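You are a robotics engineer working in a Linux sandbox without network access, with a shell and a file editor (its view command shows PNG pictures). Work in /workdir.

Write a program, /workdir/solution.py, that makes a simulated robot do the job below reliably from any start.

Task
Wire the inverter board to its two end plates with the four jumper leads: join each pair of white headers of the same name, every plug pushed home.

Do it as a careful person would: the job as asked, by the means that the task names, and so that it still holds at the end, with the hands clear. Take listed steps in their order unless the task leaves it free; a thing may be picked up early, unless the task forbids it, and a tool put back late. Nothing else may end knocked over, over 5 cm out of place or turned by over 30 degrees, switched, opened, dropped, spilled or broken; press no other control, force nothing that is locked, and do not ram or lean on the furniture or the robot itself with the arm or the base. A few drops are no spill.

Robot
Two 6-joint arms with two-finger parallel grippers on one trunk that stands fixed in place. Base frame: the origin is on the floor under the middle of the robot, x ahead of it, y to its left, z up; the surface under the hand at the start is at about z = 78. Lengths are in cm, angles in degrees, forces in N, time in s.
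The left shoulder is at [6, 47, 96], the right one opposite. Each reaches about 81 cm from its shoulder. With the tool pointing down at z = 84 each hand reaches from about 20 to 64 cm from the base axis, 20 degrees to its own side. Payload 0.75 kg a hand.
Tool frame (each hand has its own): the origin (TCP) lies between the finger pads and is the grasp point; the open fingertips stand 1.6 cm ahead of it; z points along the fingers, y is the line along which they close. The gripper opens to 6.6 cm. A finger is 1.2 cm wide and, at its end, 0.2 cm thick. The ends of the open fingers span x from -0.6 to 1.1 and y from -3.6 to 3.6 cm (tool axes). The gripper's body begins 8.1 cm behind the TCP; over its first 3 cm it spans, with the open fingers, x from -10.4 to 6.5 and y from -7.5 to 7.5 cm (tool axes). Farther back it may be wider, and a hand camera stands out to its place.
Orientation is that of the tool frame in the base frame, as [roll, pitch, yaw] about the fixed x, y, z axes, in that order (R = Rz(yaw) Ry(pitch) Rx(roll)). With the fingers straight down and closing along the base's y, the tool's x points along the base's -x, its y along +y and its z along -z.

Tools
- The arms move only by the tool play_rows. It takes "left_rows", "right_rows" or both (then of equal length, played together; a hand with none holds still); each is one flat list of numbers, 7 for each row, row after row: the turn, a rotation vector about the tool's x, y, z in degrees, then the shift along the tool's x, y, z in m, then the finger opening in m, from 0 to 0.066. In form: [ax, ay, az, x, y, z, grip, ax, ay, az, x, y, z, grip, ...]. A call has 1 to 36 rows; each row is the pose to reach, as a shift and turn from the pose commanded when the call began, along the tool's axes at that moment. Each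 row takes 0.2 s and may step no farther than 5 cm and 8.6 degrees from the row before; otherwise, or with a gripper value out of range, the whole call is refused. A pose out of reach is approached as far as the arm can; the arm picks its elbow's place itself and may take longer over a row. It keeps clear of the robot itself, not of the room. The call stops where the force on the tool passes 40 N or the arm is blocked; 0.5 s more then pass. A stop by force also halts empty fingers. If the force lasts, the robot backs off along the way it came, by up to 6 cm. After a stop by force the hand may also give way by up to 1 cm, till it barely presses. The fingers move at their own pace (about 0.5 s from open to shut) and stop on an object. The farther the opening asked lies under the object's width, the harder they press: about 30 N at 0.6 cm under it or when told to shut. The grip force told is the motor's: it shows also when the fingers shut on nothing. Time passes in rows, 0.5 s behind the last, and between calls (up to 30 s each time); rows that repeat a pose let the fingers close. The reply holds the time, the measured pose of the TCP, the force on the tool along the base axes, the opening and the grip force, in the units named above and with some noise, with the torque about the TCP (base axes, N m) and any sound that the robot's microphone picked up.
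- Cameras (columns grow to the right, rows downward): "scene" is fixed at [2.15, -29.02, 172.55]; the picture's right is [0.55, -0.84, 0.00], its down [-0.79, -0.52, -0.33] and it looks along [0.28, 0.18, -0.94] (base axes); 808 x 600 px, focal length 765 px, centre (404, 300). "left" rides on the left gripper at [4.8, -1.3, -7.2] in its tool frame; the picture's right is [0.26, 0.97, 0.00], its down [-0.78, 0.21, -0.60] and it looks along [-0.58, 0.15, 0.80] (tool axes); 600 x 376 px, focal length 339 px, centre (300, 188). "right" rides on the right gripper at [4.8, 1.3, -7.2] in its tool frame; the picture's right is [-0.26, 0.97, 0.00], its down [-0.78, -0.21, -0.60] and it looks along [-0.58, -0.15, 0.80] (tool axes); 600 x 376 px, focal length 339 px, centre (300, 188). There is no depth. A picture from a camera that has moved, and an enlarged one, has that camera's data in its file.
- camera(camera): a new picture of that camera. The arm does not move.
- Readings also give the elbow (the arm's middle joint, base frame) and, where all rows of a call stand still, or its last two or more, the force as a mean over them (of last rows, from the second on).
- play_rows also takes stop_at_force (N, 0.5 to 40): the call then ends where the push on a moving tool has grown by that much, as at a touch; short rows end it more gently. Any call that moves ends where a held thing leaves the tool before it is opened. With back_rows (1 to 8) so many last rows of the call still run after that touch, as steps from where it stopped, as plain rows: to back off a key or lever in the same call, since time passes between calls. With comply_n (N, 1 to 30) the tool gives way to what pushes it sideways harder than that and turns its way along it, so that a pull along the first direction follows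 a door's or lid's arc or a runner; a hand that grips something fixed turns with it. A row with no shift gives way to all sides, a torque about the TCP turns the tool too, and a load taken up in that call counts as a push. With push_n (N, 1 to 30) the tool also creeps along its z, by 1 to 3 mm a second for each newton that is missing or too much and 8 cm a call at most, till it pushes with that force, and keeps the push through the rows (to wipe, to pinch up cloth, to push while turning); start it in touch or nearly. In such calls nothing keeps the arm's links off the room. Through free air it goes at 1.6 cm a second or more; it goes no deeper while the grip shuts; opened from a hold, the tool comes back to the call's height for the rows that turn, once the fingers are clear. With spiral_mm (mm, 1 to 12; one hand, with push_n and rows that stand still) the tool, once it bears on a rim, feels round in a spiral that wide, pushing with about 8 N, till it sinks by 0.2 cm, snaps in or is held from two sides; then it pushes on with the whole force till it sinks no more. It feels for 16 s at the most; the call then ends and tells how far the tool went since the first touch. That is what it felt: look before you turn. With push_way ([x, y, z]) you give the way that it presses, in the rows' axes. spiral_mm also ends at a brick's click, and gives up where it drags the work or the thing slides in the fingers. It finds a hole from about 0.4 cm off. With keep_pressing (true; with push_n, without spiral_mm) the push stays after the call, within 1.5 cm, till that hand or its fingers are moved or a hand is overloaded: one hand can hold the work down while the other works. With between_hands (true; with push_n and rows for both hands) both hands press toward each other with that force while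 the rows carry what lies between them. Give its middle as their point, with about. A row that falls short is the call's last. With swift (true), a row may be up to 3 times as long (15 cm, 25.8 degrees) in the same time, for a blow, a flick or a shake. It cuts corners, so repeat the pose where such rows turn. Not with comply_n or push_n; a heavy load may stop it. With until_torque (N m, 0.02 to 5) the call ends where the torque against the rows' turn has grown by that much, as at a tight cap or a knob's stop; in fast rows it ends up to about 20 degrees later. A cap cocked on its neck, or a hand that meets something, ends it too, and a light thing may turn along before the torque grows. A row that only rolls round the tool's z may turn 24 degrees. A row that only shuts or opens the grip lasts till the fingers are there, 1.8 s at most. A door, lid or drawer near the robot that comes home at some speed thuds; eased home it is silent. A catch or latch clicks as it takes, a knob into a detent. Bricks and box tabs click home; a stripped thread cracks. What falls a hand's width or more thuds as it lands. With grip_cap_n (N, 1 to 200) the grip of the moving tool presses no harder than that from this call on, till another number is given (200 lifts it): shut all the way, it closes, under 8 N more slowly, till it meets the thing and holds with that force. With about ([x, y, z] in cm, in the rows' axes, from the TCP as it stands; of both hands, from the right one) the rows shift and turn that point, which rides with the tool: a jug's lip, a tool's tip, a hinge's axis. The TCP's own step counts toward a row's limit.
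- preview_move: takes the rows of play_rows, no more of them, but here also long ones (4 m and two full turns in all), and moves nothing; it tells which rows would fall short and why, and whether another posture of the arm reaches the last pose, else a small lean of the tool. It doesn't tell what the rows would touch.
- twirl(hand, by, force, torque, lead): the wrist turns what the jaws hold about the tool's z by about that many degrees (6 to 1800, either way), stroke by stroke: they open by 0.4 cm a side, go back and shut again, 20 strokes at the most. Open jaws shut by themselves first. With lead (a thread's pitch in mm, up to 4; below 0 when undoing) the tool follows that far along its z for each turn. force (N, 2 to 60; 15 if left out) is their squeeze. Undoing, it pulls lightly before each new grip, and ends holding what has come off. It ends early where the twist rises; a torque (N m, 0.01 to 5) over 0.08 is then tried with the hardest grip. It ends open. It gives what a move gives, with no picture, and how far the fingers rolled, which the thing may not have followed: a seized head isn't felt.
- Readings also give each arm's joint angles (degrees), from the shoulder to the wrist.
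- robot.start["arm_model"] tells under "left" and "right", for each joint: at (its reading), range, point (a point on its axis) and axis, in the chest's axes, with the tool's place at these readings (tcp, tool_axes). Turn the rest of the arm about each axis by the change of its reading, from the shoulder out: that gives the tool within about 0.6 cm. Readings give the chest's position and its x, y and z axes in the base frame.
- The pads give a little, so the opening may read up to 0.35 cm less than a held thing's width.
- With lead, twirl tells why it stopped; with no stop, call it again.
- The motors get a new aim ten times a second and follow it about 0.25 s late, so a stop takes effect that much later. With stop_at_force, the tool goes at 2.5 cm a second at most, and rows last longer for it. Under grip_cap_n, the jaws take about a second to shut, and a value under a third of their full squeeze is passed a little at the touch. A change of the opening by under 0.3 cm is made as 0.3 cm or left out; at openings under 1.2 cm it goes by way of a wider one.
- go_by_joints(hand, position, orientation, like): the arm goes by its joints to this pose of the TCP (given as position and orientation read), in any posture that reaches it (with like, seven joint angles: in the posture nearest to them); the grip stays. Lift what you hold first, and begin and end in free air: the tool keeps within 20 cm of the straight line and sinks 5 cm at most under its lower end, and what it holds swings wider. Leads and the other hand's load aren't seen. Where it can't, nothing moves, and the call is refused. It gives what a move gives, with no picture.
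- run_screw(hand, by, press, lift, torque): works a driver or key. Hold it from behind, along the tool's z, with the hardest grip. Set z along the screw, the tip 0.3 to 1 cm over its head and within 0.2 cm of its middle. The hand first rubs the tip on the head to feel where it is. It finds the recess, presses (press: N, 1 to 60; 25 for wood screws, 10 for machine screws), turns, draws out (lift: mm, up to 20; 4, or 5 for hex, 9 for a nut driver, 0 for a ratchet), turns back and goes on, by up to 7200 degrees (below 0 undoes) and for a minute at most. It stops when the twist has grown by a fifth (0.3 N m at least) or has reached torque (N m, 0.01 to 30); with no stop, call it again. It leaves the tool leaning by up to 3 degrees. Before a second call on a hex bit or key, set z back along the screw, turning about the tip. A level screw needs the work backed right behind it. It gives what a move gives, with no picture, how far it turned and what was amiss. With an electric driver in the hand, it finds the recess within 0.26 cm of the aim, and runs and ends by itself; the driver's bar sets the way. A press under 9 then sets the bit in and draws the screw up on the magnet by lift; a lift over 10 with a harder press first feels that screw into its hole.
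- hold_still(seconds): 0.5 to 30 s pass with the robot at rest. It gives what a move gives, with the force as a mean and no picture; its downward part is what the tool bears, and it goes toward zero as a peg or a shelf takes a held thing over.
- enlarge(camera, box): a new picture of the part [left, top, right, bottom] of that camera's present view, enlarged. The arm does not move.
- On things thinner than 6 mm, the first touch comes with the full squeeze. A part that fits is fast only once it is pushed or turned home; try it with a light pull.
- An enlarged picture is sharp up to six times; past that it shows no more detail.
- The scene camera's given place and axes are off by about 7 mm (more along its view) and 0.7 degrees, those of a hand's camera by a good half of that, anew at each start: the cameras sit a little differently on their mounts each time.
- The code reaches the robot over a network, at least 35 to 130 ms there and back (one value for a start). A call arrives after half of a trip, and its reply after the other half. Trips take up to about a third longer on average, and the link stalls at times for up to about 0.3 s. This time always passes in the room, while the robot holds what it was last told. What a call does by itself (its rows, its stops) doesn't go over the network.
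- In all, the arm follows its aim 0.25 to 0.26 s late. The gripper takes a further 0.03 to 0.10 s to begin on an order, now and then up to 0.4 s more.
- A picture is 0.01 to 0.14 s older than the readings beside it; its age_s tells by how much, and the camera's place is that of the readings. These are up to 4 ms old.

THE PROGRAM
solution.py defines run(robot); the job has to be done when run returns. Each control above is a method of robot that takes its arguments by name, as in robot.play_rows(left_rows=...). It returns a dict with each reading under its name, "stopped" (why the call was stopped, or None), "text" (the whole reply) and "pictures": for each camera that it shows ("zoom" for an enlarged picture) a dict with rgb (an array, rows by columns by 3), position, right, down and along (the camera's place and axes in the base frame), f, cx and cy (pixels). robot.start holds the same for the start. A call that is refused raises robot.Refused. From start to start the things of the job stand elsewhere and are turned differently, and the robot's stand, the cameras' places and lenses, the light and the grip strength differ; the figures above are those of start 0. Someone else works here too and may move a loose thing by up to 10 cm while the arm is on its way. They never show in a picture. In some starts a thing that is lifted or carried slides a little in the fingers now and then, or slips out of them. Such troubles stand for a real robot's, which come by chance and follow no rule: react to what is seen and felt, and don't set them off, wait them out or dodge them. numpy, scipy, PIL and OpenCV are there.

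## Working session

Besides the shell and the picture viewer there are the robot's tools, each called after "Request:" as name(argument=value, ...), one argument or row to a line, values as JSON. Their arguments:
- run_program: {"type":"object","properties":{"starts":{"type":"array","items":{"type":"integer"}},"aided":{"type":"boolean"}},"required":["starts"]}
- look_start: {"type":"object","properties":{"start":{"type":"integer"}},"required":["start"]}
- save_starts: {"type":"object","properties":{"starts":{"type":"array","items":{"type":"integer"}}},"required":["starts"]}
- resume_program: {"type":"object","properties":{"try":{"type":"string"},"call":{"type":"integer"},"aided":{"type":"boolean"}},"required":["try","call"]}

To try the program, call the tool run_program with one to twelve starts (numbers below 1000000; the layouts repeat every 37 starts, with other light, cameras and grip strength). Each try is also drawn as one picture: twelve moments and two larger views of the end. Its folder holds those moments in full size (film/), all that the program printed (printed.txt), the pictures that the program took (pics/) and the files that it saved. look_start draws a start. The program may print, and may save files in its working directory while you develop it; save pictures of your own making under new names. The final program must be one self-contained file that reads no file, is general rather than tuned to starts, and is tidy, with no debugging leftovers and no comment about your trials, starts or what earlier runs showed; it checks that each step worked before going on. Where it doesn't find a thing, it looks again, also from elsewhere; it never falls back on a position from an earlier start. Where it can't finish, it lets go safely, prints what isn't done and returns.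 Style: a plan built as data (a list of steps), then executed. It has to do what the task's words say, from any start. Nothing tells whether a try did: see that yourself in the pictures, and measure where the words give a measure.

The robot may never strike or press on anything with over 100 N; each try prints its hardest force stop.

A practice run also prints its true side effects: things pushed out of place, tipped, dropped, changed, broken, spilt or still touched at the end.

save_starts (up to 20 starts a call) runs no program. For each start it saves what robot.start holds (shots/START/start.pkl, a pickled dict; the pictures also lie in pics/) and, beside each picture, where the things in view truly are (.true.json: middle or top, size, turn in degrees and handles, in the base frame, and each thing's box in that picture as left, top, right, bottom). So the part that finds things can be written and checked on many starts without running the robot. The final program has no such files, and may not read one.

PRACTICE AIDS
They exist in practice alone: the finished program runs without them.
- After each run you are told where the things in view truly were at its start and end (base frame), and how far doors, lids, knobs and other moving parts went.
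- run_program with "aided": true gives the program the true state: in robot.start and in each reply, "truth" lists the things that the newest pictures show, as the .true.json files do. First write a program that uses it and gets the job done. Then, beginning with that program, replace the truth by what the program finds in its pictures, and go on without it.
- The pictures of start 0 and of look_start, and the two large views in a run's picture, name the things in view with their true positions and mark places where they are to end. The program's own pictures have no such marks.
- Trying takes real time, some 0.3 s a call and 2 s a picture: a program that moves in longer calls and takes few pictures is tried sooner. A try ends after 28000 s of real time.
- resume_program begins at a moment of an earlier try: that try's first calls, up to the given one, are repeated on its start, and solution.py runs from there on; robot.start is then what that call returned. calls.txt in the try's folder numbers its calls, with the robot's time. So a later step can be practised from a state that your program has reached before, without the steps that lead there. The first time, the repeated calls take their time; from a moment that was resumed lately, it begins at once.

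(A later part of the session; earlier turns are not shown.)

```bash
cd /workdir && cat src/50_jig.py src/55_leads.py src/70_station.py
```

```text
# ---------------------------------------------------------------- finding the jig

def jig_guesses(view, slots, count=10):
    """Level poses of the jig that put these headers and labels on light patches, behind the mat's edge."""
    xs, ys = np.arange(28, 66, 0.25), np.arange(-50, 50, 0.25)

    def laid_flat(image, height):
        pixels = view.pixels(np.stack(np.broadcast_arrays(xs[:, None], ys, height), -1))
        return np.where(view.shows(pixels), np.log(lookup(cv2.blur(image, (3, 3)), pixels) + 30), np.nan)

    def stands_out(image, size, sides):
        middle = cv2.blur(np.nan_to_num(image), size)
        steps = np.sort([middle - np.roll(image, (-dx, -dy), (0, 1)) for dx, dy in sides], 0)
        return cv2.dilate(np.clip(np.nan_to_num(steps[len(steps) // 4]), 0, 0.4), np.ones((3, 3)))

    warmth = laid_flat(view.rgb[..., 0], BENCH + 0.6) - laid_flat(view.rgb[..., 1], BENCH + 0.6)
    signs = [(stands_out(laid_flat(view.channels[WHITE], BENCH + 2), (3, 3), [(5, 0), (-4, 0), (0, 7), (0, -7)]), 0, 0),
             (stands_out(laid_flat(view.channels[BRIGHT], BENCH + 0.6), (9, 3), [(3, 0), (-4, 0)]), -2, 0),
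             (stands_out(warmth, (3, 3), [(-8, 0), (-12, 0)]), -2, 2),
             (stands_out(warmth, (3, 3), [(-8, 0), (-12, 0)]), -2, -2)]
    found = []
    for yaw, stretch in itertools.product(np.arange(-10, 11, 2.0), (0.93, 1.0, 1.07)):
        total = 0
        for y, (image, dx, dy) in itertools.product((SLOTS[slots] - SLOTS[slots].mean()) * stretch, signs):
            move = np.round(place(turn(Z, yaw), [dx, y + dy, 0])[:2] / 0.25).astype(int)
            total = total + np.roll(image, -move, (0, 1))
        for i, j in np.argwhere((total == cv2.dilate(total, np.ones((9, 9)))) & (total > 0.6 * total.max())):
            found.append((total[i, j], shift([xs[i], ys[j], BENCH + RIM]) @ turn(Z, yaw)))
    guesses = []
    for _, T in sorted(found, key=lambda entry: -entry[0]):
        if len(guesses) < count and all(gap(T, other)[0] > 1.5 for other in guesses):
            guesses.append(T)
    return [T @ shift(-SLOTS[slots].mean() * Y) for T in guesses]


def fit_jig(view, guess, slots, reach, plugged=()):
    """The jig's pose near a guess: first from these slots alone, then from all that the view shows."""
    middle = SLOTS[slots].mean()
    whole = jig_shape(middle, plugged)
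    near = [part for part in whole if part.name[1] in slots]
    T = guess @ shift(middle * Y)
    ray = T[:3, 3] - view.eye
    poses = [shift(ray * depth) @ nudge(T, np.r_[0, 0, 0, unit(ray) * np.radians(roll)])
             for depth in (-0.08, -0.04, 0, 0.04, 0.08) for roll in (-4, -2, 0, 2, 4)]
    fits = [fit([view], near, start, (2, 4), (0.25, 0.2, 0.12, 0.08)) for start in seek(view, near, poses, reach, 2)]
    best = max(fits, key=lambda f: f.score)
    if best.score > 0.3:
        best = fit([view], whole, best.pose, (2, 4), (0.3, 0.2, 0.12, 0.08, 0.05), prior=T)
    best.pose = best.pose @ shift(-middle * Y)
    best.slots = [slot for slot in range(len(SLOTS))
                  if max(best.support(('header', slot)), best.support(('label', slot))) > 0.55]
    return best


def levelled(T):
    """The jig's pose with its known height and without tilt."""
    return frame(axes_from(T[:3, 0], Z), [T[0, 3], T[1, 3], BENCH + RIM])


def label_likeness(view, jig, first, second):
    """How alike two labels are in print and colour; zero where either is hidden."""
    across, along = np.meshgrid(np.linspace(-2.4, -1.55, 14), np.linspace(-1.35, 1.35, 44))
    prints, hues = [], []
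    for slot in first, second:
        pixels = view.pixels(place(jig, np.dstack([across, along + SLOTS[slot], np.full_like(along, -1.8)])))
        if view.shows(pixels).mean() < 0.9:
            return 0.0
        patch = cv2.GaussianBlur(lookup(view.rgb, pixels), (0, 0), 1.0)
        ink = patch.max(2) - patch.max(2).mean()
        prints.append(ink / np.sqrt(np.mean(ink ** 2) + 60))
        paper = np.percentile(patch, 80, axis=(0, 1))
        hues.append(paper / paper.max())
    return np.mean(prints[0] * prints[1]) - np.abs(hues[0] - hues[1]).sum()


# ---------------------------------------------------------------- finding plugs and leads

class Ground:
    """A patch of the bench as a view shows it, laid flat. Places on it are in the jig's frame."""
    CELLS = 16      # to the cm

    def __init__(self, view, jig, x_range, y_range, height):
        self.view, self.jig, self.height = view, jig, height - RIM
        self.corner = np.array([x_range[0], y_range[0]])
        xs, ys = np.arange(*x_range, 1 / self.CELLS), np.arange(*y_range, 1 / self.CELLS)
        self.points = np.stack(np.broadcast_arrays(xs[:, None], ys, self.height), -1)
        self.pixels = view.pixels(place(jig, self.points))
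        self.seen = view.shows(self.pixels)

    def disc(self, width):
        return cv2.getStructuringElement(cv2.MORPH_ELLIPSE, (int(width * self.CELLS) | 1,) * 2)

    def by_mat(self):
        """Which places have the mat round them; its colour is taken from in front of the jig."""
        colour = np.log(cv2.blur(lookup(self.view.rgb, self.pixels), (5, 5)) + 15)
        front = self.seen & np.all(np.abs(self.points[..., :2] - [-9, 0]) < [5, 25], -1)
        off = colour - np.median(colour[front], 0)
        mat = self.seen & (np.ptp(off, axis=2) < 0.25) & (np.abs(off[..., 1]) < 0.6)
        return cv2.blur(mat.astype(np.float32), (4 * self.CELLS,) * 2) > 0.2

    def white_spots(self, allowed=True):
        """Places (base frame) of the white things of about a plug's width, the fattest first."""
        white = lookup(self.view.channels[WHITE], self.pixels)
        around = cv2.morphologyEx(white, cv2.MORPH_OPEN, self.disc(2.8))
        mask = (white > 1.15 * around + 22) & self.seen
        depth = cv2.GaussianBlur(cv2.distanceTransform(mask.astype(np.uint8), cv2.DIST_L2, 3), (0, 0), 2) / self.CELLS
        peaks = np.argwhere((depth == cv2.dilate(depth, self.disc(1.2))) & (depth > 0.22) & allowed)
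        peaks = sorted(map(tuple, peaks), key=lambda cell: -depth[cell])
        return [place(self.jig, self.points[cell]) for cell in peaks]

    def wire_map(self):
        """From 0 to 1: how much darker than the mat beside it each place is."""
        green = lookup(self.view.channels[GREEN], self.pixels)
        mat = cv2.morphologyEx(np.minimum(green, 1.2 * np.median(green[self.seen])), cv2.MORPH_CLOSE, self.disc(0.9))
        return np.where(self.seen, np.clip(2 - 2 * green / (mat + 1), 0, 1), 0.3).astype(np.float32)

    def sample(self, image, points):
        return lookup(image, (points[..., :2] - self.corner)[..., ::-1] * self.CELLS + 0.5)


def resting(axes, view, spot, level):
    """The plug with these axes that the view shows at spot and whose lowest corner is on that level."""
    height = level - (np.vstack([PLUG_BODY, PLUG_NOSE]) @ axes[2]).min()
    return frame(axes, view.on_level(view.pixels(spot), height))


def flat_attitudes():
    return [axes_from(Z, place(turn(Z, yaw), X)) for yaw in range(0, 360, 12)]


def hanging_attitudes(away):
    """Ways in which a plug may stand at the end of a wire that arches from a header in direction away."""
    attitudes = []
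    for veer, tilt, roll in itertools.product(range(-36, 37, 18), range(12, 83, 14), range(-40, 41, 20)):
        bend = turn(np.cross(Z, place(turn(Z, veer), away)), 180 - tilt)
        attitudes.append((bend @ frame(axes_from(-X, Z)) @ turn(Z, roll))[:3, :3])
    return attitudes


def find_plug(view, poses, reach, sigma=(1.5, (5, 5, 12))):
    """The best fit of a plug near any of these poses, whichever way it is rolled."""
    reaches = (0.15, 0.1, 0.06, 0.03)
    fits = [fit([view], WIRED_PLUG, T, sigma, reaches) for T in seek(view, WIRED_PLUG, poses, reach, 3)]
    best = max(fits, key=lambda f: f.merit)
    if best.score > 0.3:
        others = [best.pose @ turn(X, flip) @ turn(Z, roll) for flip in (0, 180) for roll in (0, 90, 180, 270)]
        best = max([best] + [fit([view], WIRED_PLUG, T, sigma, reaches) for T in others], key=lambda f: f.merit)
    return best


def find_hanging(view, spot, attitudes, level):
    """The best fit of a plug that stands near spot in one of these attitudes, on that level or a little over it."""
    poses = [resting(axes, view, spot, level + height) for axes in attitudes for height in (0, 0.7)]
    fits = [fit([view], WIRED_PLUG, T, (1.0, 8), (0.15, 0.1, 0.06, 0.03)) for T in seek(view, WIRED_PLUG, poses, 0.5, 6)]
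    best = max(fits, key=lambda f: f.merit * (f.support('stripe') > 0.6))
    best.view = view
    return best


def find_plugs(ground, allowed, attitudes, limit=24):
    """The fits of all plugs on a patch of ground. attitudes(spot) gives the ways one might lie there."""
    view, found = ground.view, []
    for spot in ground.white_spots(allowed)[:limit]:
        pixel = view.pixels(spot)[None]
        hulls = [cv2.convexHull(view.pixels(place(f.pose, np.vstack([PLUG_BODY, PLUG_NOSE]))).astype(np.float32))
                 for f in found]
        if any(cv2.pointPolygonTest(hull, tuple(map(float, pixel[0])), False) > 0 for hull in hulls):
            continue
        level = spot[2] - ground.height - RIM
        best = find_plug(view, [resting(axes, view, spot, level) for axes in attitudes(spot)], 0.8)
        if best.score > 0.5 and all(gap(best.pose, f.pose)[0] > 0.8 for f in found):
            found.append(best)
    return found


class Lead:
    """A loose lead: its plugs' poses and the course of its wire, in the jig's frame."""

    def __init__(self, plugs, wire):
        self.plugs, self.wire = plugs, wire
        bodies = [place(T, np.outer(np.linspace(-1, 1, 9), Z))[:, :2] for T in plugs]
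        self.course = np.vstack([wire, *bodies])
        self.under = []         # the leads that lie on this one


def trace(ground, darkness, A, B):
    """The wire's course from plug A to plug B, and how well the picture bears it out."""
    share = np.linspace(0, 1, 77)[:, None]
    a, b = place(A, -Z), place(B, -Z)
    handles = a, a - A[:3, 2] * WIRE / 3.3, b - B[:3, 2] * WIRE / 3.3, b
    curve = sum(weight * share ** k * (1 - share) ** (3 - k) * point
                for k, (weight, point) in enumerate(zip((1, 3, 3, 1), handles)))[:, :2]
    steps = np.gradient(curve, axis=0)
    length = np.linalg.norm(steps, axis=1).sum()
    if abs(length - WIRE) > 2.5:
        return curve, 0.0
    across = unit(steps)[:, ::-1] * [1, -1]
    bends = np.sin(np.pi * share * np.arange(1, 5)).T[:, :, None] * across
    for blur, step in ((0.5, 0.25), (0.2, 0.08), (0.08, 0.03)):
        image = cv2.GaussianBlur(darkness, (0, 0), blur * ground.CELLS)
        for order in (0, 1, 0, 1, 2, 3) * 2:
            amounts = np.arange(-5, 6) * step / (order + 1)
            tries = curve + amounts[:, None, None] * bends[order]
            curve = tries[np.argmax(ground.sample(image, tries).mean(1) - 0.003 * np.abs(amounts) * (order + 1))]
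    return curve, ground.sample(image, curve[None]).mean() - 0.04 * abs(length - WIRE)


def wire_on(view, plug):
    """Whether a wire runs over the top of a plug that lies flat."""
    axes = axes_from(Z, plug[:3, 2])
    along, across = np.meshgrid(np.linspace(-0.9, 0.9, 25), np.linspace(-0.38, 0.38, 11))
    top = np.dstack([np.full_like(along, 0.4), across, along])
    green = lookup(view.channels[GREEN], view.pixels(place(frame(axes, plug[:3, 3]), top)))
    return np.mean(green < 0.42 * np.percentile(green, 80)) > 0.05


def find_leads(view, jig):
    """The loose leads that lie flat round the jig."""
    ground = Ground(view, jig, (-24, 10), (-44, 44), 0.3)
    off_jig = (ground.points[..., 0] < -3.0) | (np.abs(ground.points[..., 1]) > 21)
    fits = find_plugs(ground, off_jig & ground.by_mat(), lambda spot: flat_attitudes())
    plugs = []
    for found in fits:
        T, eye = inverse(jig) @ found.pose, place(inverse(jig), view.eye)
        ray = T[:3, 3] - eye
        plugs.append(frame(T[:3, :3], eye + ray * (0.44 - RIM - eye[2]) / ray[2]))
    darkness = ground.wire_map()
    joins = [(*trace(ground, darkness, plugs[i], plugs[j]), i, j) for i, j in itertools.combinations(range(len(plugs)), 2)]
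    leads, used = [], set()
    for wire, merit, i, j in sorted(joins, key=lambda entry: -entry[1]):
        if merit > 0.35 and not used & {i, j}:
            leads.append(Lead([plugs[i], plugs[j]], wire))
            leads[-1].merit = merit; leads[-1].fits = fits[i], fits[j]
            used |= {i, j}
    for i in set(range(len(plugs))) - used:
        if fits[i].score > 0.7 and fits[i].support('wire') > 0.6:
            leads.append(Lead([plugs[i]], place(plugs[i], np.outer(np.linspace(-1, -1 - WIRE, 77), Z))[:, :2]))
            leads[-1].merit = 0; leads[-1].fits = fits[i],
    for lead, other in itertools.permutations(leads, 2):
        for T in lead.plugs:
            local = place(inverse(T), np.c_[other.wire, np.full(len(other.wire), T[2, 3])])
            if np.any((np.abs(local[:, 2]) < 0.9) & (np.linalg.norm(local[:, :2], axis=1) < 0.5)):
                lower, upper = (lead, other) if wire_on(view, jig @ T) else (other, lead)
                lower.under.append(upper)
    DBG('leads', view, jig, leads, fits)
    return leads


# ---------------------------------------------------------------- one hand's work

def grasp(lean, depth):
    """The tool's pose in a plug's frame: on the body's sides, leaning from the key side toward the wire."""
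    axes = axes_from(X + Z, [-np.cos(np.radians(lean)), 0, np.sin(np.radians(lean))])
    tips = [-depth, 0, -0.22 - 0.5 * np.cos(np.radians(lean))]
    return frame(axes, tips - axes @ [0.25, 0, 1.6])


def eased(plug, degrees):
    """A plug's pose turned about its body so that the line of the grip is nearer to level by so much."""
    y = plug[:3, 1] * np.sign(plug[2, 1] + 1e-9)
    return turn_about(place(plug, -0.5 * Z), np.cross(Z, y), min(degrees, np.degrees(np.arcsin(y[2])))) @ plug


def lies_flat(plug):
    return abs(plug[2, 2]) < 0.35


class Station:
    """One hand and the four headers on its side. Poses are as this hand reads them."""

    def __init__(self, hand, plugged, arches):
        self.hand = hand
        self.plugged = plugged  # the slots that have a plug in them, on both sides
        self.arches = arches    # the pairs of slots that are joined, on both sides
        self.slots = [slot for slot, y in enumerate(SLOTS) if y * hand.sign > 0]
        self.jig = None
        self.held = None        # the held plug's pose in the tool frame
        self.least_lean = None  # the flattest that the tool may lie at the header
        self.way_back = []      # the poses by which it can be put back
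        self.target = None      # the pose of the header that it is to go into
        self.pairs = []

    # ---- getting about

    def header(self, slot):
        return self.jig @ shift(SLOTS[slot] * Y)

    def travel(self, T, grip=None):
        """Go to pose T by a way that keeps clear of the jig and of the wires that stand on it."""
        hand = self.hand
        ends = [place(pose, hand.TIP) for pose in (hand.pose, T)]
        front = np.inf if self.jig is None else self.jig[0, 3] - 7
        drawn = [np.array([min(p[0], front) if p[2] < BENCH + 15 else p[0], p[1], p[2]]) for p in ends]
        high = [np.array([p[0], p[1], max(p[2], BENCH + 15)]) for p in drawn]
        hand.go(T, [drawn[0], *high, drawn[1]], grip)
        hand.renew_aim()

    def overlook(self, x, y):
        return frame(pointing(-self.hand.sign * Y, -5), [x, y, BENCH + 26])

    def stand_by(self):
        """Go high up and to the side, from where the camera sees along the jig's front."""
        if self.jig is None:
            self.travel(self.overlook(41, 30 * self.hand.sign), OPEN)
        else:
            self.travel(self.overlook(*place(self.jig, [-11.5, 36 * self.hand.sign, 0])[:2]), OPEN)

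    def obstacles(self):
        boxes = [[(-0.7, y - 0.7, -9), (0.6, y + 0.7, 4.0 if slot in self.plugged else 0.0)] for slot, y in enumerate(SLOTS)]
        for first, second in self.arches:
            low, high = sorted(SLOTS[[first, second]])
            boxes.append([(-0.5, low, -9), (2.0, high, 8.5)])
        return np.vstack([FIXTURES, boxes])

    # ---- the jig

    def search_jig(self, view):
        fits = [fit_jig(view, guess, self.slots, 0.8, self.plugged) for guess in jig_guesses(view, self.slots)]
        best = max(fits, key=lambda f: (len(f.slots), f.score), default=None)
        if best:
            DBG('jig', view, jig_shape(0, self.plugged), best, best.pose)
        return best.pose if best and len(best.slots) >= 7 and best.score > 0.72 else None

    def find_jig(self):
        hand = self.hand
        everywhere = np.array(list(itertools.product(range(30, 64, 2), range(-44, 44, 2), [BENCH])))
        for x, y in ((41, 30), (48, 26), (33, 26), (41, 42), (44, 16)):
            self.travel(self.overlook(x, y * hand.sign), OPEN)
            found = self.search_jig(hand.scan(everywhere, 2))
            if found is not None:
                self.jig = levelled(found)
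                return
        raise Trouble('the jig was not found')

    def face_headers(self, veer=0, slant=43):
        """A near view of this side's headers and labels, and the jig's pose in it."""
        hand = self.hand
        middle = place(self.jig, SLOTS[self.slots].mean() * Y)
        self.travel(hand.vantage(middle, place(turn(Z, veer), X), slant, 21), OPEN)
        view = hand.scan(place(self.jig, np.outer(np.linspace(1, 21, 11) * hand.sign, Y) - X), 2)
        found = fit_jig(view, self.jig, self.slots, 3.0, self.plugged)
        DBG('face', view, jig_shape(0, self.plugged), found, found.pose)
        if len(set(found.slots) & set(self.slots)) < 3:
            return view, None
        return view, found.pose

    def read_labels(self):
        """Pair each header of the end plate with the board's header of the same name."""
        outer, inner, *board = sorted(self.slots, key=lambda slot: -abs(SLOTS[slot]))
        choices = [[(outer, board[0]), (inner, board[1])], [(outer, board[1]), (inner, board[0])]]
        votes = np.zeros(2)
        for veer, slant in ((0, 43), (-20, 35), (20, 50), (0, 25)):
            view, jig = self.face_headers(veer * self.hand.sign, slant)
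            if jig is None:
                continue
            self.jig = levelled(jig @ shift(SLOTS[self.slots].mean() * Y)) @ shift(-SLOTS[self.slots].mean() * Y)
            votes += [sum(label_likeness(view, jig, *pair) for pair in choice) for choice in choices]
            DBG('votes', votes)
            if np.ptp(votes) > 0.8:
                self.pairs = choices[votes.argmax()]
                return
        raise Trouble('the labels could not be read')
```

```bash
cd /workdir && cat src/72_take.py src/74_plug.py
```

```text
    # ---- taking a plug

    def plan_grasp(self, plug, slot, opening):
        """The best way to take a plug so that it can go into a header: cost, lean and easing."""
        hand, boxes, to_jig = self.hand, self.obstacles(), inverse(self.jig)
        fingertips = np.vstack([finger_corners(opening, side, 1.0) for side in (1, -1)])
        options = []
        for lean in (44, 40, 33, 26) if lies_flat(plug) else (40, 46, 54, 62, 70):
            home = self.header(slot) @ SEATED @ grasp(lean, 0)
            spare_there = min(hand.reach(home), hand.reach(self.header(slot) @ shift([-4, 0, 4]) @ SEATED @ grasp(lean + 9, 0)))
            room_there = hand.room(to_jig @ home, FIXTURES)
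            for easing in (0,) if lies_flat(plug) else (0, 8, 16, 24):
                T = eased(plug, easing) @ grasp(lean, 0)
                spare = min(hand.reach(T), hand.reach(T @ shift(-4.5 * Z)), spare_there)
                room = min(hand.room(to_jig @ T, boxes), room_there)
                low = 0 if lies_flat(plug) else place(T, fingertips)[:, 2].min() - place(plug, PLUG_NOSE)[:, 2].min() - 0.35
                cost = (abs(lean - 42) / 25 + (easing / 16) ** 2 + max(0, 1.6 - room) ** 2 * 2 + (min(low, 0) / 0.2) ** 2
                        + (max(0, 18 - spare) / 10) ** 2)
                options.append((cost if spare > 2 and room > 0 else np.inf, lean, easing, room, spare, low))
        return min(options)

    def see_plug(self, plug, reach, neighbours=()):
        """Find a plug again near where it was; other plugs near it help to tell it from them."""
        hand = self.hand
        view = hand.look(plug[:3, 3], 4.0 if reach < 1 else 1.8)
        ray = unit(plug[:3, 3] - view.eye)
        if reach < 1:
            starts = [plug]
        else:
            group = WIRED_PLUG + [part for n, T in enumerate(neighbours) for part in moved(WIRED_PLUG, inverse(plug) @ T, n)]
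            starts = [nudge(plug, np.r_[ray * depth, ray * np.radians(roll)]) for depth in (-1, 0, 1) for roll in (-8, 0, 8)]
            starts, reach = seek(view, group, starts, reach, 2), 0.4
        starts = [nudge(T, np.r_[ray * depth, ray * np.radians(roll)]) for T in starts
                  for depth in (-0.5, 0, 0.5) for roll in (-6, 0, 6)]
        fits = [fit([view], WIRED_PLUG, T, (1, 8), (0.15, 0.1, 0.06, 0.03, 0.02)) for T in seek(view, WIRED_PLUG, starts, reach, 3)]
        best = max(fits, key=lambda f: f.merit)
        DBG('plug', view, WIRED_PLUG, best, inverse(plug) @ best.pose)
        if best.score < 0.55 or best.support('stripe') < 0.5:
            raise Trouble('the plug is not where it was seen')
        return best.pose

    def see_held(self):
        """Measure how the plug sits in the fingers."""
        hand = self.hand
        self.feel_held()
        view = hand.look(place(hand.pose @ self.held, -0.1 * Z), 4.0)
        plug = view.tool @ self.held
        for pitches in ((0,), (-45, -30, -15, 0, 15, 30, 45)):
            starts = [plug @ turn_about(PIVOT, Y, pitch) for pitch in pitches]
            fits = [fit([view], PLUG, T, (0.3, (5, 10, 5)), (0.12, 0.08, 0.05, 0.03, 0.02), axes=plug[:3, :3])
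                    for T in seek(view, PLUG, starts, 0.8, 3)]
            best = max(fits, key=lambda f: f.merit)
            DBG('held', view, PLUG, best, inverse(plug) @ best.pose)
            if best.score > 0.6 and best.support('stripe') > 0.6:
                self.held = inverse(view.tool) @ best.pose
                return
        raise Trouble('the plug in the fingers cannot be made out')

    def feel_held(self):
        if self.hand.width < 0.6:
            self.held = None
            raise Trouble('the plug is not in the fingers')

    def take(self, plug, slot, opening, neighbours=()):
        """Grip a plug that lies or stands on the bench."""
        hand = self.hand

        def planned():
            cost, lean, easing, *rest = self.plan_grasp(plug, slot, opening)
            DBG('grasp', cost, lean, easing, rest)
            if cost == np.inf:
                raise Trouble('the plug is out of reach')
            return lean, easing

        def tool(back):
            depth = 0.02 if lies_flat(plug) else 0.12
            return eased(plug, easing) @ grasp(lean, depth) @ inverse(hand.fingers) @ shift(-back * Z)

        lean, easing = planned()
        self.travel(tool(4.5), 3.0)
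        if np.allclose(hand.fingers, np.eye(4)):
            hand.find_fingers()
        plug = self.see_plug(plug, 2.5, neighbours)
        lean, easing = planned()
        for _ in range(3):
            hand.go(tool(2.2), grip=opening, pace=1.0)
            plug = self.see_plug(plug, 0.7)
            hand.land(tool(0), tool(2.2))
            plug = self.see_plug(plug, 0.5)
            miss = (hand.pose[:3, 3] - tool(0)[:3, 3]) @ plug[:3, :3]
            DBG('landed', miss)
            if np.all(np.abs(miss) < [0.17, 0.35, 0.17]):
                break
        self.held, self.way_back = inverse(hand.pose) @ eased(plug, easing), [hand.pose]
        hand.set_grip(0.0)
        DBG('grip', hand.width, hand.reply[hand.side + '_grasp_force'])
        self.see_held()

    def carry(self, T, via=(), pace=1.0):
        """Move with the plug in the fingers."""
        self.hand.go(T, via, pace=pace)
        self.feel_held()

    def let_go(self):
        hand = self.hand
        hand.relax()
        hand.set_grip(2.0)
        self.held = None
        hand.go(hand.pose @ shift(-2.5 * Z), pace=1.0)

    def put_back(self):
        """Put the held plug down where it was taken."""
        hand = self.hand
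        if self.held is not None and hand.width > 0.6:
            hand.relax()
            for T in reversed(self.way_back):
                ends = [place(pose, hand.TIP) for pose in (hand.pose, T)]
                hand.go(T, [ends[0] + 2 * Z, ends[1] + 2 * Z] if gap(hand.pose, T)[0] > 1 else [], pace=1.5)
            self.let_go()
        self.held = None

    # ---- plugging in

    def over(self, header, height, ahead=0.0, lean=0.0):
        """The tool pose that holds the plug so far over its seat."""
        return header @ shift([ahead, 0, height]) @ turn(X, lean * self.hand.sign) @ SEATED @ inverse(self.held)

    def held_lean(self):
        return np.degrees(np.arctan2(self.held[2, 2], -self.held[2, 0]))

    def cocked(self, tip, upright=False):
        """The tool pose that has the nose's tip there, with its far outer corner the lowest, or else upright.

        Where the plug has turned in the fingers, the tool follows it no farther than its least lean.
        """
        sign = self.hand.sign
        tip = np.multiply(tip, [1, sign, 1])
        short = self.least_lean - self.held_lean()
        if upright:
            tilt = frame(SEATED[:3, :3]) @ turn_about(PIVOT - NOSE_TIP, Y, max(short, 0))
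        else:
            tilt = turn(Y, max(9, short)) @ turn(X, -6 * sign) @ frame(SEATED[:3, :3])
        return self.target @ shift(tip) @ tilt @ shift(-NOSE_TIP) @ inverse(self.held)

    def find_least_lean(self):
        """The flattest that the tool may lie with the plug in the header."""
        for lean in range(20, 70, 2):
            T = self.target @ SEATED @ grasp(lean, 0)
            if self.hand.reach(T) > 6 and self.hand.room(inverse(self.jig) @ T, FIXTURES) > 0.5:
                return lean
        raise Trouble('the header is out of reach')

    def see_header(self, slot, reach):
        """Measure the header's pose from 5 cm back along the line of sight, where its neighbours show too."""
        hand, shape = self.hand, jig_shape(SLOTS[slot], self.plugged - {slot})
        near = self.cocked([0, 0, 0.4])
        self.carry(shift(5 * unit((near @ hand.camera)[:3, 3] - place(self.target, -0.5 * Z))) @ near)
        if reach > 1:
            hand.renew_aim()
            self.see_held()
        views = [hand.look()] + ([hand.look(place(self.target, -0.5 * Z), 2.5)] if reach < 1 else [])
        for view, corners in itertools.product(views, (PLUG_BODY, PLUG_NOSE)):
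            view.hide(place(view.tool @ self.held, corners))
        ray = unit(self.target[:3, 3] - views[0].eye)
        spread = (0,) if reach < 1 else (-2, -1, 0, 1, 2)
        starts = [nudge(self.target, np.r_[ray * 0.6 * i, ray * np.radians(2 * j)]) for i in spread for j in spread]
        best = max((fit(views[:1], shape, T, (1, 3), (0.2, 0.15, 0.1, 0.06, 0.03))
                    for T in seek(views[0], shape, starts, reach, 3)), key=lambda f: f.score)
        if reach < 1:
            best = fit(views, shape, best.pose, (0.5, 1), (0.05, 0.03, 0.02))
        DBG('header', views[-1], shape, best, inverse(self.target) @ best.pose, best.spread[:3])
        if best.score < 0.5:
            raise Trouble('the header is not where it was seen')
        self.target = best.pose

    def see_mating(self, depth=0.03):
        """Measure the held plug and the header in one picture; gives the nose's tip in the header's frame."""
        hand = self.hand
        self.feel_held()
        view = hand.look((place(self.target, -0.9 * Z) + place(hand.pose @ self.held, -0.8 * Z)) / 2, 2.8)
        plug = view.tool @ self.held
        shape = [PLUG[0], PLUG[2], Part('nose', PLUG_NOSE, behind=['body'], keep=lambda p: place(
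            inverse(self.target) @ plug, p)[:, 2] > 0.45)]
        for pitches in (0,), (-24, -12, 0, 12, 24):
            starts = seek(view, shape, [plug @ turn_about(PIVOT, Y, pitch) for pitch in pitches], 0.6, 2)
            held = max((fit([view], shape, T, (0.15, (3, 6, 3)), (0.1, 0.06, 0.04, 0.02), axes=plug[:3, :3])
                        for T in starts), key=lambda f: f.merit)
            if held.score > 0.7:
                break
        DBG('mating', view, shape, held, inverse(plug) @ held.pose)
        if held.support('stripe') < 0.5:
            raise Trouble('the plug in the fingers cannot be made out')
        self.held = inverse(view.tool) @ held.pose
        for corners in PLUG_BODY, PLUG_NOSE:
            view.hide(place(held.pose, corners))
        header = self.fit_header(view, self.target, 0.4, depth)
        if header.score > 0.8:
            self.target = header.pose
        DBG('tip', place(inverse(self.target) @ held.pose, NOSE_TIP), show(inverse(self.target) @ held.pose @ inverse(SEATED))[3:], header.score, round(self.held_lean()), hand.force)
        return place(inverse(self.target) @ held.pose, NOSE_TIP) * [1, hand.sign, 1]

    @staticmethod
    def fit_header(view, header, reach, depth):
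        """One header, moved mostly across the line of sight."""
        shape = [Part('header', HEADER)]
        return fit([view], shape, seek(view, shape, [header], reach)[0], ((0.3, 0.3, depth), 0.2), (0.08, 0.05, 0.03, 0.02),
                   prior=header, axes=axes_from(Y, header[:3, 3] - view.eye))

    def push(self, tip, force, upright=False, rows=4):
        """Bring the nose's tip toward a place, pushing with this force; tells whether a snap was heard."""
        force = self.target[:3, :3] @ np.multiply(force, [1, self.hand.sign, 1])
        point = place(self.held, PIVOT if upright else NOSE_TIP)
        return 'snap' in self.hand.bear(self.cocked(tip, upright), force, point, rows)['text']

    def enter(self, bias):
        """Dip a corner of the nose into the mouth, slide it to the mouth's far wall and let it sink.

        bias is how far to aim off, learnt from the misses. Gives the place of the tip, or None.
        """
        start = np.array([-0.17, -0.04, 0.0])
        self.carry(self.cocked(start + bias + 0.8 * Z), pace=0.8)
        self.see_mating()
        self.push(start + bias, [0, 0, -1.0], rows=5)
        tip = self.see_mating()
        if tip[2] > 0.12:
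            self.push(start + bias - 0.1 * Z, [0, 0, -2.0])
            tip = self.see_mating()
        lean = self.held_lean()
        for force in 0.8, 1.4, 2.0, 2.6:
            if tip[2] < -0.15 and np.abs(tip[:2]).max() < 0.3:
                return tip
            if not (-0.5 < tip[0] < 0.12 and -0.3 < tip[1] < 0.1):
                bias[:2] += 0.4 * (start - tip)[:2]
                return None
            short = [tip[0] < 0.02 and tip[2] > -0.1 and self.held_lean() > lean - 2.5, tip[1] < -0.06]
            if any(short):
                self.push([min(tip[0] + 0.15 * short[0], 0.03), 0, -0.1], [force * short[0], (force + 0.7) * short[1], -0.7], rows=3)
            self.push([min(tip[0] + 0.1 * short[0], 0), 0, -0.3], [0, 0, -2.0], rows=2)
            tip = self.see_mating()
            if not any(short):
                break
        return tip if tip[2] < 0.03 and abs(tip[1]) < 0.08 and abs(tip[0]) < 0.25 else None

    def right_plug(self, tip):
        """Stand the plug up in the mouth; tells whether it is in. A pull turns it back between the fingers."""
        for pull in 0, 2, 3.5:
            self.push([np.clip(tip[0], -0.15, 0.05), 0, -0.4], [-pull, 0, -2.5], True, 6)
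            tip = self.see_mating()
            if tip[2] > -0.05 or (self.target[:3, 0] @ self.hand.pose[:3, :3] @ self.held[:3, 2]) > -0.09:
                break
        if tip[2] > -0.17 or np.abs(tip[:2]).max() > 0.3:
            return False
        ray = place(inverse(self.target), (self.hand.pose @ self.hand.camera)[:3, 3])
        self.target = self.target @ shift(ray * tip[0] / ray[0])
        return True

    def seat_gap(self, slot, header, reach=0.5):
        """How far the plug in a header stands over its seat, with the header's pose; None where it has no plug."""
        view = self.hand.look(header[:3, 3], float(np.clip(0.3 * gap(self.hand.pose @ self.hand.camera, header)[0], 2.8, 6)))
        shape = [Part('header', HEADER, behind=['body']), Part('body', place(SEATED, PLUG_BODY), behind=['header']),
                 Part('stripe', place(SEATED, STRIPE), sign=-1, facing=-X)]
        found = []
        for height in np.arange(0, 0.95, 0.1):
            lifted = shape[:1] + [Part(part.name, part.corners + height * Z, part.channel, part.sign, part.facing, part.behind)
                                  for part in shape[1:]]
            found.append((fit([view], lifted, seek(view, lifted, [header], reach)[0], (0.3, 1.5), (0.06, 0.04, 0.03)), height, lifted))
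        best, height, lifted = max(found, key=lambda entry: entry[0].score)
        DBG('seat', view, lifted, best, inverse(header) @ best.pose, height, [f[0].score for f in found])
        return (height if best.support('stripe') > 0.5 and best.score > 0.5 else None), best.pose

    def press_home(self, slot, height):
        """Press a plug that is part way in on its top, with the fingertips astride the wire."""
        hand = self.hand
        corner = place(hand.fingers, [0.75, 0, 1.6])
        axes = (self.target @ SEATED @ grasp(max(self.least_lean, 46), 0) @ inverse(hand.fingers))[:3, :3]

        def tool(above, ahead=0.0):
            return frame(axes, place(self.target, [ahead, 0, 1.078 + above]) - axes @ corner)

        hand.go(tool(height + 1.2, -1.8), grip=1.4, pace=1.0)
        hand.go(tool(height + 0.6), pace=0.5)
        hand.set_grip(0.5)
        self.target = self.seat_gap(slot, self.target)[1]
        hand.go(tool(height + 0.2), pace=0.2)
        for force in 6, 13, 20, 26, 32:
            snapped = 'snap' in hand.bear(tool(0), -force * Z, corner, 3)['text']
            DBG('pressed', force, snapped, place(inverse(self.target) @ hand.pose, corner), hand.force)
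            if snapped:
                break
        hand.relax()
        hand.go(shift(0.3 * Z) @ hand.pose, pace=0.3)
        hand.set_grip(2.0)
        hand.go(tool(0.8, -2.2), pace=1.0)

    def plug_in(self, slot):
        """Put the held plug, which is near the header, into it and see that it is home."""
        hand, bias = self.hand, np.zeros(3)
        self.target = self.header(slot)
        self.least_lean = self.find_least_lean()
        self.see_header(slot, 2.0)
        self.see_header(slot, 0.6)
        for attempt in range(1, 11):
            tip = self.enter(bias)
            if tip is not None and self.right_plug(tip):
                break
            hand.relax()
            self.carry(shift(0.9 * Z) @ hand.pose, pace=0.4)
            if attempt % 3 == 0:
                self.see_header(slot, 2.0)
                self.see_header(slot, 0.6)
        else:
            raise Trouble('the plug does not enter the header')
        for force in PUSHES:
            snapped = self.push([0, 0, -0.9], [0, 0, -force], True, 3)
            DBG('pushed', force, snapped)
            self.see_mating(0.005)
            if snapped:
                break
        self.let_go()
        self.jig = levelled(self.target) @ shift(-SLOTS[slot] * Y)
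        self.seat(slot)

    def seat(self, slot):
        """With the hand before the header: see that its plug is home, and press it home if it is not."""
        for _ in range(3):
            height, self.target = self.seat_gap(slot, self.target)
            if height is None or height < 0.15:
                break
            self.press_home(slot, height)
        self.hand.go(self.hand.pose @ shift(-2.5 * Z), pace=1.5)
        if height is None:
            raise Trouble('the plug has not stayed in the header')
        self.plugged.add(slot)
        if height > 0.15:
            raise Trouble('the plug does not go home')
```

```bash
cd /workdir && cat src/76_ends.py src/90_dev.py exp_full.py ed.py tr.sh build.sh
```

```text
    # ---- the two ends of a lead

    def see_leads(self):
        """The loose leads, in the jig's frame."""
        self.stand_by()
        area = place(self.jig, list(itertools.product(range(-16, 3, 2), range(-38, 39, 2), [-RIM])))
        view = self.hand.scan(area, 3)
        found = fit_jig(view, self.jig, self.slots, 3.0, self.plugged)
        DBG('jig', view, jig_shape(0, self.plugged), found, found.pose)
        jig = found.pose if len(found.slots) >= 7 else self.search_jig(view)
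        if jig is None:
            raise Trouble('the jig was not found')
        return find_leads(view, jig)

    def choose_plug(self, leads, slot, count):
        """The best plug to begin with, of the count leads that lie farthest to this side."""
        sign, options = self.hand.sign, []
        for lead in sorted(leads, key=lambda lead: -sign * lead.wire[:, 1].mean())[:count]:
            others = np.vstack([other.course for other in leads if other is not lead] + [[[99, 99]]])
            apart = np.linalg.norm(lead.course[:, None] - others, axis=2).min(1)
            for plug in lead.plugs:
                free = np.linalg.norm(others - place(plug, -0.6 * Z)[:2], axis=1).min()
                crossing = np.linalg.norm(lead.course[apart < 0.35] - plug[:2, 3], axis=1).min(initial=30)
                cost = (self.plan_grasp(self.jig @ plug, slot, 2.2)[0] + 10 * bool(lead.under) + 4 * max(0, 1.7 - free)
                        + 8 / (crossing + 3) + 0.5 * (plug[1, 2] * sign < 0) - 0.03 * plug[0, 3] + 30 * (plug[2, 0] < 0.7))
                options.append((cost, plug, free, lead))
        DBG('options', [(round(float(o[0]), 2), o[1][:2, 3]) for o in options])
        if not options:
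            raise Trouble('no loose lead was found')
        return min(options, key=lambda option: option[0])

    def first_end(self, slot, count):
        """Take a loose lead, stand its far plug in front of the jig and put its near plug into the header."""
        hand = self.hand
        leads = self.see_leads()
        cost, plug, free, lead = self.choose_plug(leads, slot, count)
        neighbours = [self.jig @ T for other in leads for T in other.plugs if 0.5 < gap(T, plug)[0] < 8]
        self.take(self.jig @ plug, slot, float(np.clip(2 * free - 1.0, 1.6, 2.2)), neighbours)
        header = self.header(slot)
        lean = next((lean for lean in (25, 18, 12) if hand.reach(self.over(header, 13, -7, lean)) > 3), 6)
        self.carry(shift(2 * Z) @ hand.pose)
        tip = place(hand.pose, hand.TIP)
        out = np.array([min(tip[0], header[0, 3] - 9), tip[1], tip[2] + 1])
        self.carry(self.over(header, 13, -7, lean), [out, out + 13 * Z], pace=2.0)
        self.way_back.append(hand.pose)
        hand.wait(1.0)
        self.carry(self.over(header, 6, -7, lean * 0.6))
        DBG('truth')
        self.plug_in(slot)

    def find_free_end(self, first):
        """The pose of the plug at the other end of the wire that rises from a header."""
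        hand, sign = self.hand, self.hand.sign
        expected = np.array([-4.5, SLOTS[first] - 13 * sign, 1 - RIM])
        for veer, slant, distance in ((20, 50, 19), (0, 40, 24), (45, 45, 24), (-15, 58, 24), (60, 30, 28)):
            vantage = hand.vantage(place(self.jig, expected), place(turn(Z, -veer * sign), X), slant, distance)
            if hand.reach(vantage) < 3:
                continue
            self.travel(vantage, OPEN)
            view = hand.look()
            seen = fit_jig(view, self.jig, self.slots, 3.0, self.plugged)
            DBG('jig', view, jig_shape(0, self.plugged), seen, seen.pose, seen.slots)
            jig = seen.pose if len(seen.slots) >= 3 else self.jig
            for slot in self.plugged:
                view.hide(place(jig @ shift(SLOTS[slot] * Y) @ SEATED, np.vstack([PLUG_BODY, PLUG_NOSE])))
            attitudes = hanging_attitudes(place(jig, expected * [1, 1, 0]) - place(jig, SLOTS[first] * Y))
            spots = []
            for T in seek(view, WIRED_PLUG, [frame(axes, place(jig, expected)) for axes in attitudes], 8, 150, 0.8):
                if len(spots) < 4 and all(np.linalg.norm(T[:3, 3] - spot) > 1.2 for spot in spots):
                    spots.append(T[:3, 3])
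            for spot in spots:
                found = find_hanging(hand.look(spot, 3.5), spot, attitudes, place(jig, expected * [1, 1, 0] - RIM * Z)[2])
                plug = inverse(jig) @ found.pose
                DBG('ends', found.view, [found], plug[:3, 3])
                if found.score > 0.65 and found.support('stripe') > 0.6 and plug[2, 2] < -0.2 and plug[0, 3] < -1.2:
                    return self.jig @ plug
        raise Trouble("the lead's free plug was not found")

    def second_end(self, slot, first):
        """Put the free plug of the lead that is in header first into this header."""
        hand = self.hand
        DBG('truth')
        self.take(self.find_free_end(first), slot, 2.1)
        self.carry(shift(3 * Z) @ hand.pose)
        self.plug_in(slot)
        self.arches.append((first, slot))


# ================= dev only
import pickle, time, traceback
np.set_printoptions(precision=2, suppress=True, linewidth=200)
LOG = []
def note(tag, **kw): LOG.append((tag, kw))
STATIONS = []
def snapshot():
    import copy
    return copy.deepcopy([({k: v for k, v in s.__dict__.items() if k not in ('hand',)},
                           {k: v for k, v in s.hand.__dict__.items() if k not in ('robot', 'chain', 'reply')}) for s in STATIONS])
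def restore(robot, run, call):
    """stations as they stood just before call+1 of that run"""
    log = pickle.load(open(f'/workdir/runs/{run}/log.pkl', 'rb'))
    state = next(r[1] for t, r in log if t == 'state' and r[0] == call)
    now = robot.start; robot.start = log[0][1]; LOG[0] = log[0]; robot.n = call
    plugged = state[0][0]['plugged']; arches = state[0][0]['arches']
    for side, (a, b) in zip(('left', 'right'), state):
        s = Station(Hand(robot, side), plugged, arches); s.__dict__.update(a); s.hand.__dict__.update(b); s.hand.reply = now; STATIONS.append(s)
    return STATIONS
class Spy:
    def __init__(s, robot):
        s._r = robot; s.start = robot.start; s.Refused = robot.Refused; s.n = 0; s.tag = ''
        LOG.append(('start', dict(robot.start)))
    def __getattr__(s, name):
        f = getattr(s._r, name)
        def call(**kw):
            LOG.append(('state', (s.n, snapshot())))
            r = f(**kw); s.n += 1
            d = {k: v for k, v in r.items() if k != 'truth'}
            d['call'] = s.n; d['name'] = name; d['args'] = {k: v for k, v in kw.items()}
            if 'truth' in r: d['truth'] = [t for t in r['truth'] if 'jumper' in t['name']]
            if 'pictures' in d: d['pictures'] = {c: {**p, 'rgb': cv2.imencode('.jpg', np.asarray(p['rgb'], np.uint8)[:, :, ::-1], [cv2.IMWRITE_JPEG_QUALITY, 96])[1]} for c, p in d['pictures'].items()}
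            LOG.append((s.tag or name, d))
            return r
        return call
import builtins
TRACE = []
def print(*a, **k):
    import io; b = io.StringIO(); builtins.print(*a, file=b, **k); TRACE.append(b.getvalue())
    if ROBOT[0] is None or LOUD[0] or not b.getvalue().startswith('['): builtins.print(*a, **k)
LOUD = [False]
def dev(body):
    def run(robot):
        spy = Spy(robot); ROBOT[0] = spy
        try:
            body(spy)
        except Exception:
            print('at call', spy.n, ''.join(l for l in traceback.format_exc().splitlines(True) if '^^' not in l and '~~' not in l)[-500:])
        finally:
            open('trace.txt', 'w').write(''.join(TRACE))
            pickle.dump(LOG, open('log.pkl', 'wb'))
    return run
def tool(d, u, a):
    a = np.radians(a); z = -np.cos(a) * u + np.sin(a) * d; x = np.sin(a) * u + np.cos(a) * d
    return np.c_[x, np.cross(z, x), z]
def draw(view, items, name=None):
    im = view.rgb[:, :, ::-1].clip(0,255).astype(np.uint8).copy()
    im[view.hidden > 0] = im[view.hidden > 0] * 0.7 + np.array([60, 0, 0])
    for shape, T in items:
        o = Outline(view, shape, T); d = o.measure(2.5)
        for u, e in zip(o.pixels, d):
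            cv2.circle(im, (int((u[0] - 0.5) * 8), int((u[1] - 0.5) * 8)), 6, (255, 0, 255) if abs(e) < 1.2 else (0, 255, 255), -1, cv2.LINE_AA, 3)
    if name:
        draw.n = getattr(draw, 'n', 0) + 1
        cv2.imwrite(f'dbg_{draw.n:03d}_{name}.png', im)
    return im
def show(T): return np.r_[T[:3, 3], np.degrees(rotvec(T))]
def showstep(s): return np.r_[s[:3], np.degrees(s[3:6])]

def extra(r): return [l[:90] for l in r['text'].split('\n') if not l.startswith(('left','right','chest','clock'))]
def drawleads(v,J,leads,fits,k=16):
    g=Ground(v,J,(-20,4),(-38,38),0.3); im=lookup(v.rgb,g.pixels)[::-1,::-1,::-1].clip(0,255).astype(np.uint8).copy(); im[~g.seen[::-1,::-1]]//=3
    P=lambda p:(int((38-p[1])*k),int((4-p[0])*k))
    for n,l in enumerate(leads):
        col=[(255,255,0),(255,0,255),(0,255,255),(255,128,0),(0,255,0)][n%5]
        for p in l.wire[::3]: cv2.circle(im,P(p),1,col,-1)
        for T in l.plugs: cv2.arrowedLine(im,P(place(T,-Z)),P(place(T,Z*1.6)),col if T[2,0]>0.7 else (0,0,255),1,tipLength=0.2)
        cv2.putText(im,f'{n}:{l.merit:.2f} u{[leads.index(o) for o in l.under]}',P(l.wire[10+15*(n%4)]+[0.5,0]),0,0.5,col,1)
    for f in fits: cv2.putText(im,f'{f.score:.2f}',P(place(inverse(J),f.pose[:3,3])+[-1.6,1,0]),0,0.4,(255,255,255),1)
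    return im
ROBOT=[None]
def DBG(tag,*a):
    r=ROBOT[0]
    if r is None: return
    n=r.n; pre=f'[{n}] {tag}'
    def save(im): cv2.imwrite(f'dbg_{n:03d}_{tag}.jpg',im,[cv2.IMWRITE_JPEG_QUALITY,88])
    if tag=='truth':
        if 'truth' in r.start:
            t=r.camera(camera='scene')['truth']
            print(pre,[(x['centre'],x['yaw'],x['tilt']) for x in t if x['name']=='white jumper plug' and 4<x['tilt']<80])
    elif tag=='leads':
        save(drawleads(*a)); print(pre,len(a[3]),[(np.round(l.wire[38]),len(l.plugs),round(float(l.merit),2),len(l.under)) for l in a[2]])
    elif tag=='ends':
        save(draw(a[0],[(WIRED_PLUG,f.pose) for f in a[1]])); print(pre,[(f.pose[:3,3],f.pose[:3,2],f.pose[:3,0],round(float(f.score),2)) for f in a[1]],*a[2:])
    elif a and isinstance(a[0],View):
        view,shape,f,T=a[:4]; save(draw(view,[(shape,f.pose)]))
        if tag=='mating' and np.abs(show(T)/[.05,.05,.05,2,2,2]).max()<1 and f.score>0.8: return
        print(pre,f'{f.score:.2f}',show(T),*[np.round(x,2) for x in a[4:]])
    else: print(pre,*[np.round(x,2) if isinstance(x,(float,list)) and not (isinstance(x,list) and (not x or not np.isscalar(x[0]) or isinstance(x[0],str))) else x for x in a])
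@dev
def run(robot):
    plugged,arches=set(),[]
    S=[Station(Hand(robot,side),plugged,arches) for side in ('left','right')]
    STATIONS.extend(S)
    for s in S: s.stand_by()
    for s in S:
        try:
            s.find_jig(); s.read_labels(); print(s.pairs)
            for n,(a,b) in enumerate(s.pairs):
                s.first_end(a,2-n)
                s.second_end(b,a)
        except Trouble as e:
            print('TROUBLE at',robot.n,e); s.put_back()
        s.stand_by()
    print(sorted(plugged))
def sub(path, old, new, count=1):
    path='/workdir/src/'+path
    s=open(path).read()
    assert s.count(old)>=1, (path, old)
    open(path,'w').write(s.replace(old,new,count))
def between(path,a,b,new):
    path='/workdir/src/'+path
    s=open(path).read(); i=s.index(a); j=s.index(b,i) if b else len(s)
    open(path,'w').write(s[:i]+new+s[j:])
#!/bin/bash
# short digest of a trace
grep -v "mating\|\] jig\|\] face\|options\|truth\|\] plug 0.[89]\|\] header 0.[89]\|\] held 0.[89]\|fingers 0.9" runs/$1/trace.txt | cut -c1-${2:-120}
#!/bin/bash
cd /workdir; cat src/[1-8]*.py src/90_dev.py ${1:-exp.py} > solution.py
```

```bash
cd /workdir && ls runs | tail -8; ls runs/033_start0 | grep -v dbg_ ; ./tr.sh 033_start4 | tail -70
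```

```text
030_start0
030_start1
031_start0
032_start0
033_start0
033_start1
033_start4
033_start5
calls.txt
film
film.png
log.pkl
pics
printed.txt
solution.py
trace.txt
[84] tip [-0.23  0.15  0.03] [ 6.41  9.85 -0.96] 0.95 43 [-3.6 -0.3  7.3]
[87] tip [-0.02  0.   -0.23] [ 6.47  9.45 -0.27] 0.95 43 [0.3 0.3 7.5]
[89] tip [0.49 0.13 0.05] [ 1.12 -1.59 -0.7 ] 0.37 44 [6.6 1.7 7.6]
[94] tip [-0.08  0.14  0.43] [6.89 7.31 0.02] 0.95 46 [ 2.3  0.9 -6.7]
[96] tip [-0.23  0.01  0.05] [ 5.73  9.62 -0.69] 0.95 45 [-10.2  -4.3   8.3]
[99] tip [-0.1   0.02 -0.18] [ 5.74  9.7  -0.8 ] 0.95 44 [2.4 1.4 6.9]
[101] tip [0.41 0.09 0.01] [ 0.39 -0.47 -0.62] 0.31 44 [5.4 1.6 8. ]
[106] tip [-0.15  0.02 -0.25] [ 6.03  2.47 -0.04] 0.95 52 [  6.8   3.5 -12.8]
[108] tip [-0.2   0.03 -0.1 ] [ 5.75  9.09 -0.43] 0.95 52 [-11.3  -3.9   5.7]
[111] tip [-0.06  0.01 -0.22] [ 5.08  6.01 -0.74] 0.95 55 [ 0.7  0.6 10.8]
[113] tip [ 0.02 -0.01 -0.44] [ 0.67  1.86 -0.2 ] 0.95 53 [13.   4.5 -2.2]
[114] pushed 4 False
[115] tip [ 0.09 -0.02 -0.8 ] [ 0.13  2.05 -0.4 ] 0.95 51 [ 1.5 -0.7 11.1]
[116] pushed 9 False
[117] tip [ 0.12 -0.02 -0.94] [ 0.54 -0.3  -0.4 ] 0.95 51 [12.2  5.3  2.7]
[118] pushed 14 False
[119] tip [ 0.08 -0.02 -0.91] [ 0.37 -1.91 -0.54] 0.95 53 [ 1.3 -1.   6.2]
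[120] pushed 19 False
[121] tip [ 0.06 -0.02 -0.92] [ 0.   -0.27 -0.07] 0.95 53 [-7.6 -1.4 18.7]
[122] pushed 24 False
[123] tip [ 0.05 -0.02 -0.92] [-0.   -0.47 -0.23] 0.95 54 [ 0.7  1.7 18.3]
[124] pushed 28 False
[125] tip [ 0.02 -0.02 -0.89] [ 0.06 -0.63 -0.31] 0.95 55 [-3.8  0.  19.7]
[130] seat 0.92 [-0.05  0.01 -0.08  0.56 -0.02  0.42] 0.0 [0.92 0.74 0.7  0.65 0.62 0.58 0.54 0.44 0.44 0.44]
[134] ends [(array([ 49.4 , -17.88,  78.76]), array([-0.65,  0.45, -0.61]), array([ 0.19, -0.69, -0.7 ]), 0.63)] [-3.74 
[135] ends [(array([ 45.65, -22.1 ,  78.23]), array([-0.44,  0.9 , -0.06]), array([-0.89, -0.43,  0.16]), 0.77)] [-7.87 
[136] ends [(array([72.93, -4.15, 78.54]), array([ 0.19,  0.96, -0.2 ]), array([-0.95,  0.23,  0.23]), 0.39)] [20.88  7.
[137] ends [(array([68.46, -3.33, 78.65]), array([-0.08,  0.99, -0.07]), array([-0.99, -0.09, -0.09]), 0.42)] [16.51  8.
[140] ends [(array([ 49.76, -17.46,  78.83]), array([-0.26,  0.49, -0.83]), array([-0.96, -0.1 ,  0.25]), 0.73)] [-3.41 
[140] grasp 0.48 54 0 [ 2.2  20.15  0.37]
[142] grasp 0.16 46 0 [ 1.57 20.93  0.3 ]
[147] landed [ 0.08 -0.11  0.17]
[152] landed [ 0.08 -0.03  0.1 ]
[153] grip 0.94 33.0
[157] held 0.65 [ 0.02  0.   -0.   -0.04 -0.01  0.11]
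[163] tip [-0.31 -0.05  0.44] [ 5.78  9.16 -0.67] 0.72 46 [-9.2 -5.9  3.2]
[165] tip [-0.14  0.04 -0.16] [ 5.73  9.35 -0.39] 0.66 45 [-7.1 -4.5  6.5]
[167] tip [ 0.04 -0.01 -0.26] [-0.18 -0.35 -0.53] 0.95 45 [5.9 4.5 9.8]
[168] pushed 4 False
[169] tip [ 0.03 -0.01 -0.45] [-1.24  1.75 -0.34] 0.94 43 [-6.3 -2.7 13.3]
[170] pushed 9 False
[171] tip [ 0.06 -0.01 -0.48] [-0.59  1.93 -0.19] 0.92 41 [ 0.   3.1 15.5]
[172] pushed 14 True
[173] tip [ 0.06 -0.01 -0.89] [0.61 1.77 0.39] 0.95 39 [ 1.3  1.9 20.7]
[178] seat 0.82 [-0.02  0.01  0.03  0.37  2.04 -0.26] 0.0 [0.82 0.77 0.68 0.64 0.61 0.62 0.48 0.47 0.43 0.46]
[188] leads 6 [(array([ -4., -18.]), 2, 0.76, 0), (array([-6., 13.]), 2, 0.74, 0), (array([-11.,   8.]), 2, 0.72, 0)]
[188] grasp 1.74 26 0 [ 0.94 13.33  0.  ]
[190] grasp 2.57 26 0 [ 0.67 13.33  0.  ]
[195] landed [-0.06  0.08  0.02]
[196] grip 0.94 33.1
[209] tip [-0.24  0.2   0.73] [ 5.73  9.67 -0.43] 0.95 25 [-9.2 -4.7  3.4]
[211] tip [-0.1  -0.   -0.04] [ 6.19  9.1  -0.46] 0.94 25 [2.6 2.  6. ]
[214] tip [-0.02 -0.   -0.13] [ 5.88 12.51 -0.66] 0.94 21 [-1.9  0.5 10.5]
[216] tip [-0.03  0.   -0.17] [ 6.08  9.22 -0.51] 0.94 21 [-1.1 -0.3 10.8]
[218] tip [-0.07  0.01 -0.26] [0.05 3.53 0.05] 0.88 20 [ 0.   0.8 10.5]
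[219] pushed 4 False
[220] tip [ 0.   -0.   -0.35] [-0.15  3.41  0.01] 0.87 20 [-11.7  -6.3  18.3]
[221] pushed 9 False
[222] tip [-0.06 -0.   -0.63] [ 0.76  5.99 -0.39] 0.88 18 [-6.4 -3.1 16.4]
[223] pushed 14 False
[224] tip [-0.04 -0.01 -0.65] [ 0.46  5.69 -0.1 ] 0.86 18 [-0.9  1.  21.9]
[225] pushed 19 True
[226] tip [-0.04 -0.   -0.88] [0.25 0.88 0.55] 0.86 23 [-4.8 -2.2 24.3]
[231] seat 0.92 [-0.    0.08  0.05  0.21 -0.24  0.26] 0.0 [0.92 0.75 0.77 0.57 0.64 0.66 0.5  0.48 0.47 0.44]
[235] ends [(array([ 50.27, -13.99,  78.43]), array([-0.13,  0.48, -0.87]), array([-0.99, -0.07,  0.12]), 0.74)] [-3.07 
[235] grasp 0.49 40 0 [ 1.29 13.28  0.29]
[238] grasp 0.48 46 0 [ 1.6  12.37  0.38]
[242] plug 0.20 [-0.25 -0.69  0.34 -4.41 -3.28  6.82]
TROUBLE at 242 the plug is not where it was seen
[5, 6, 7]
```

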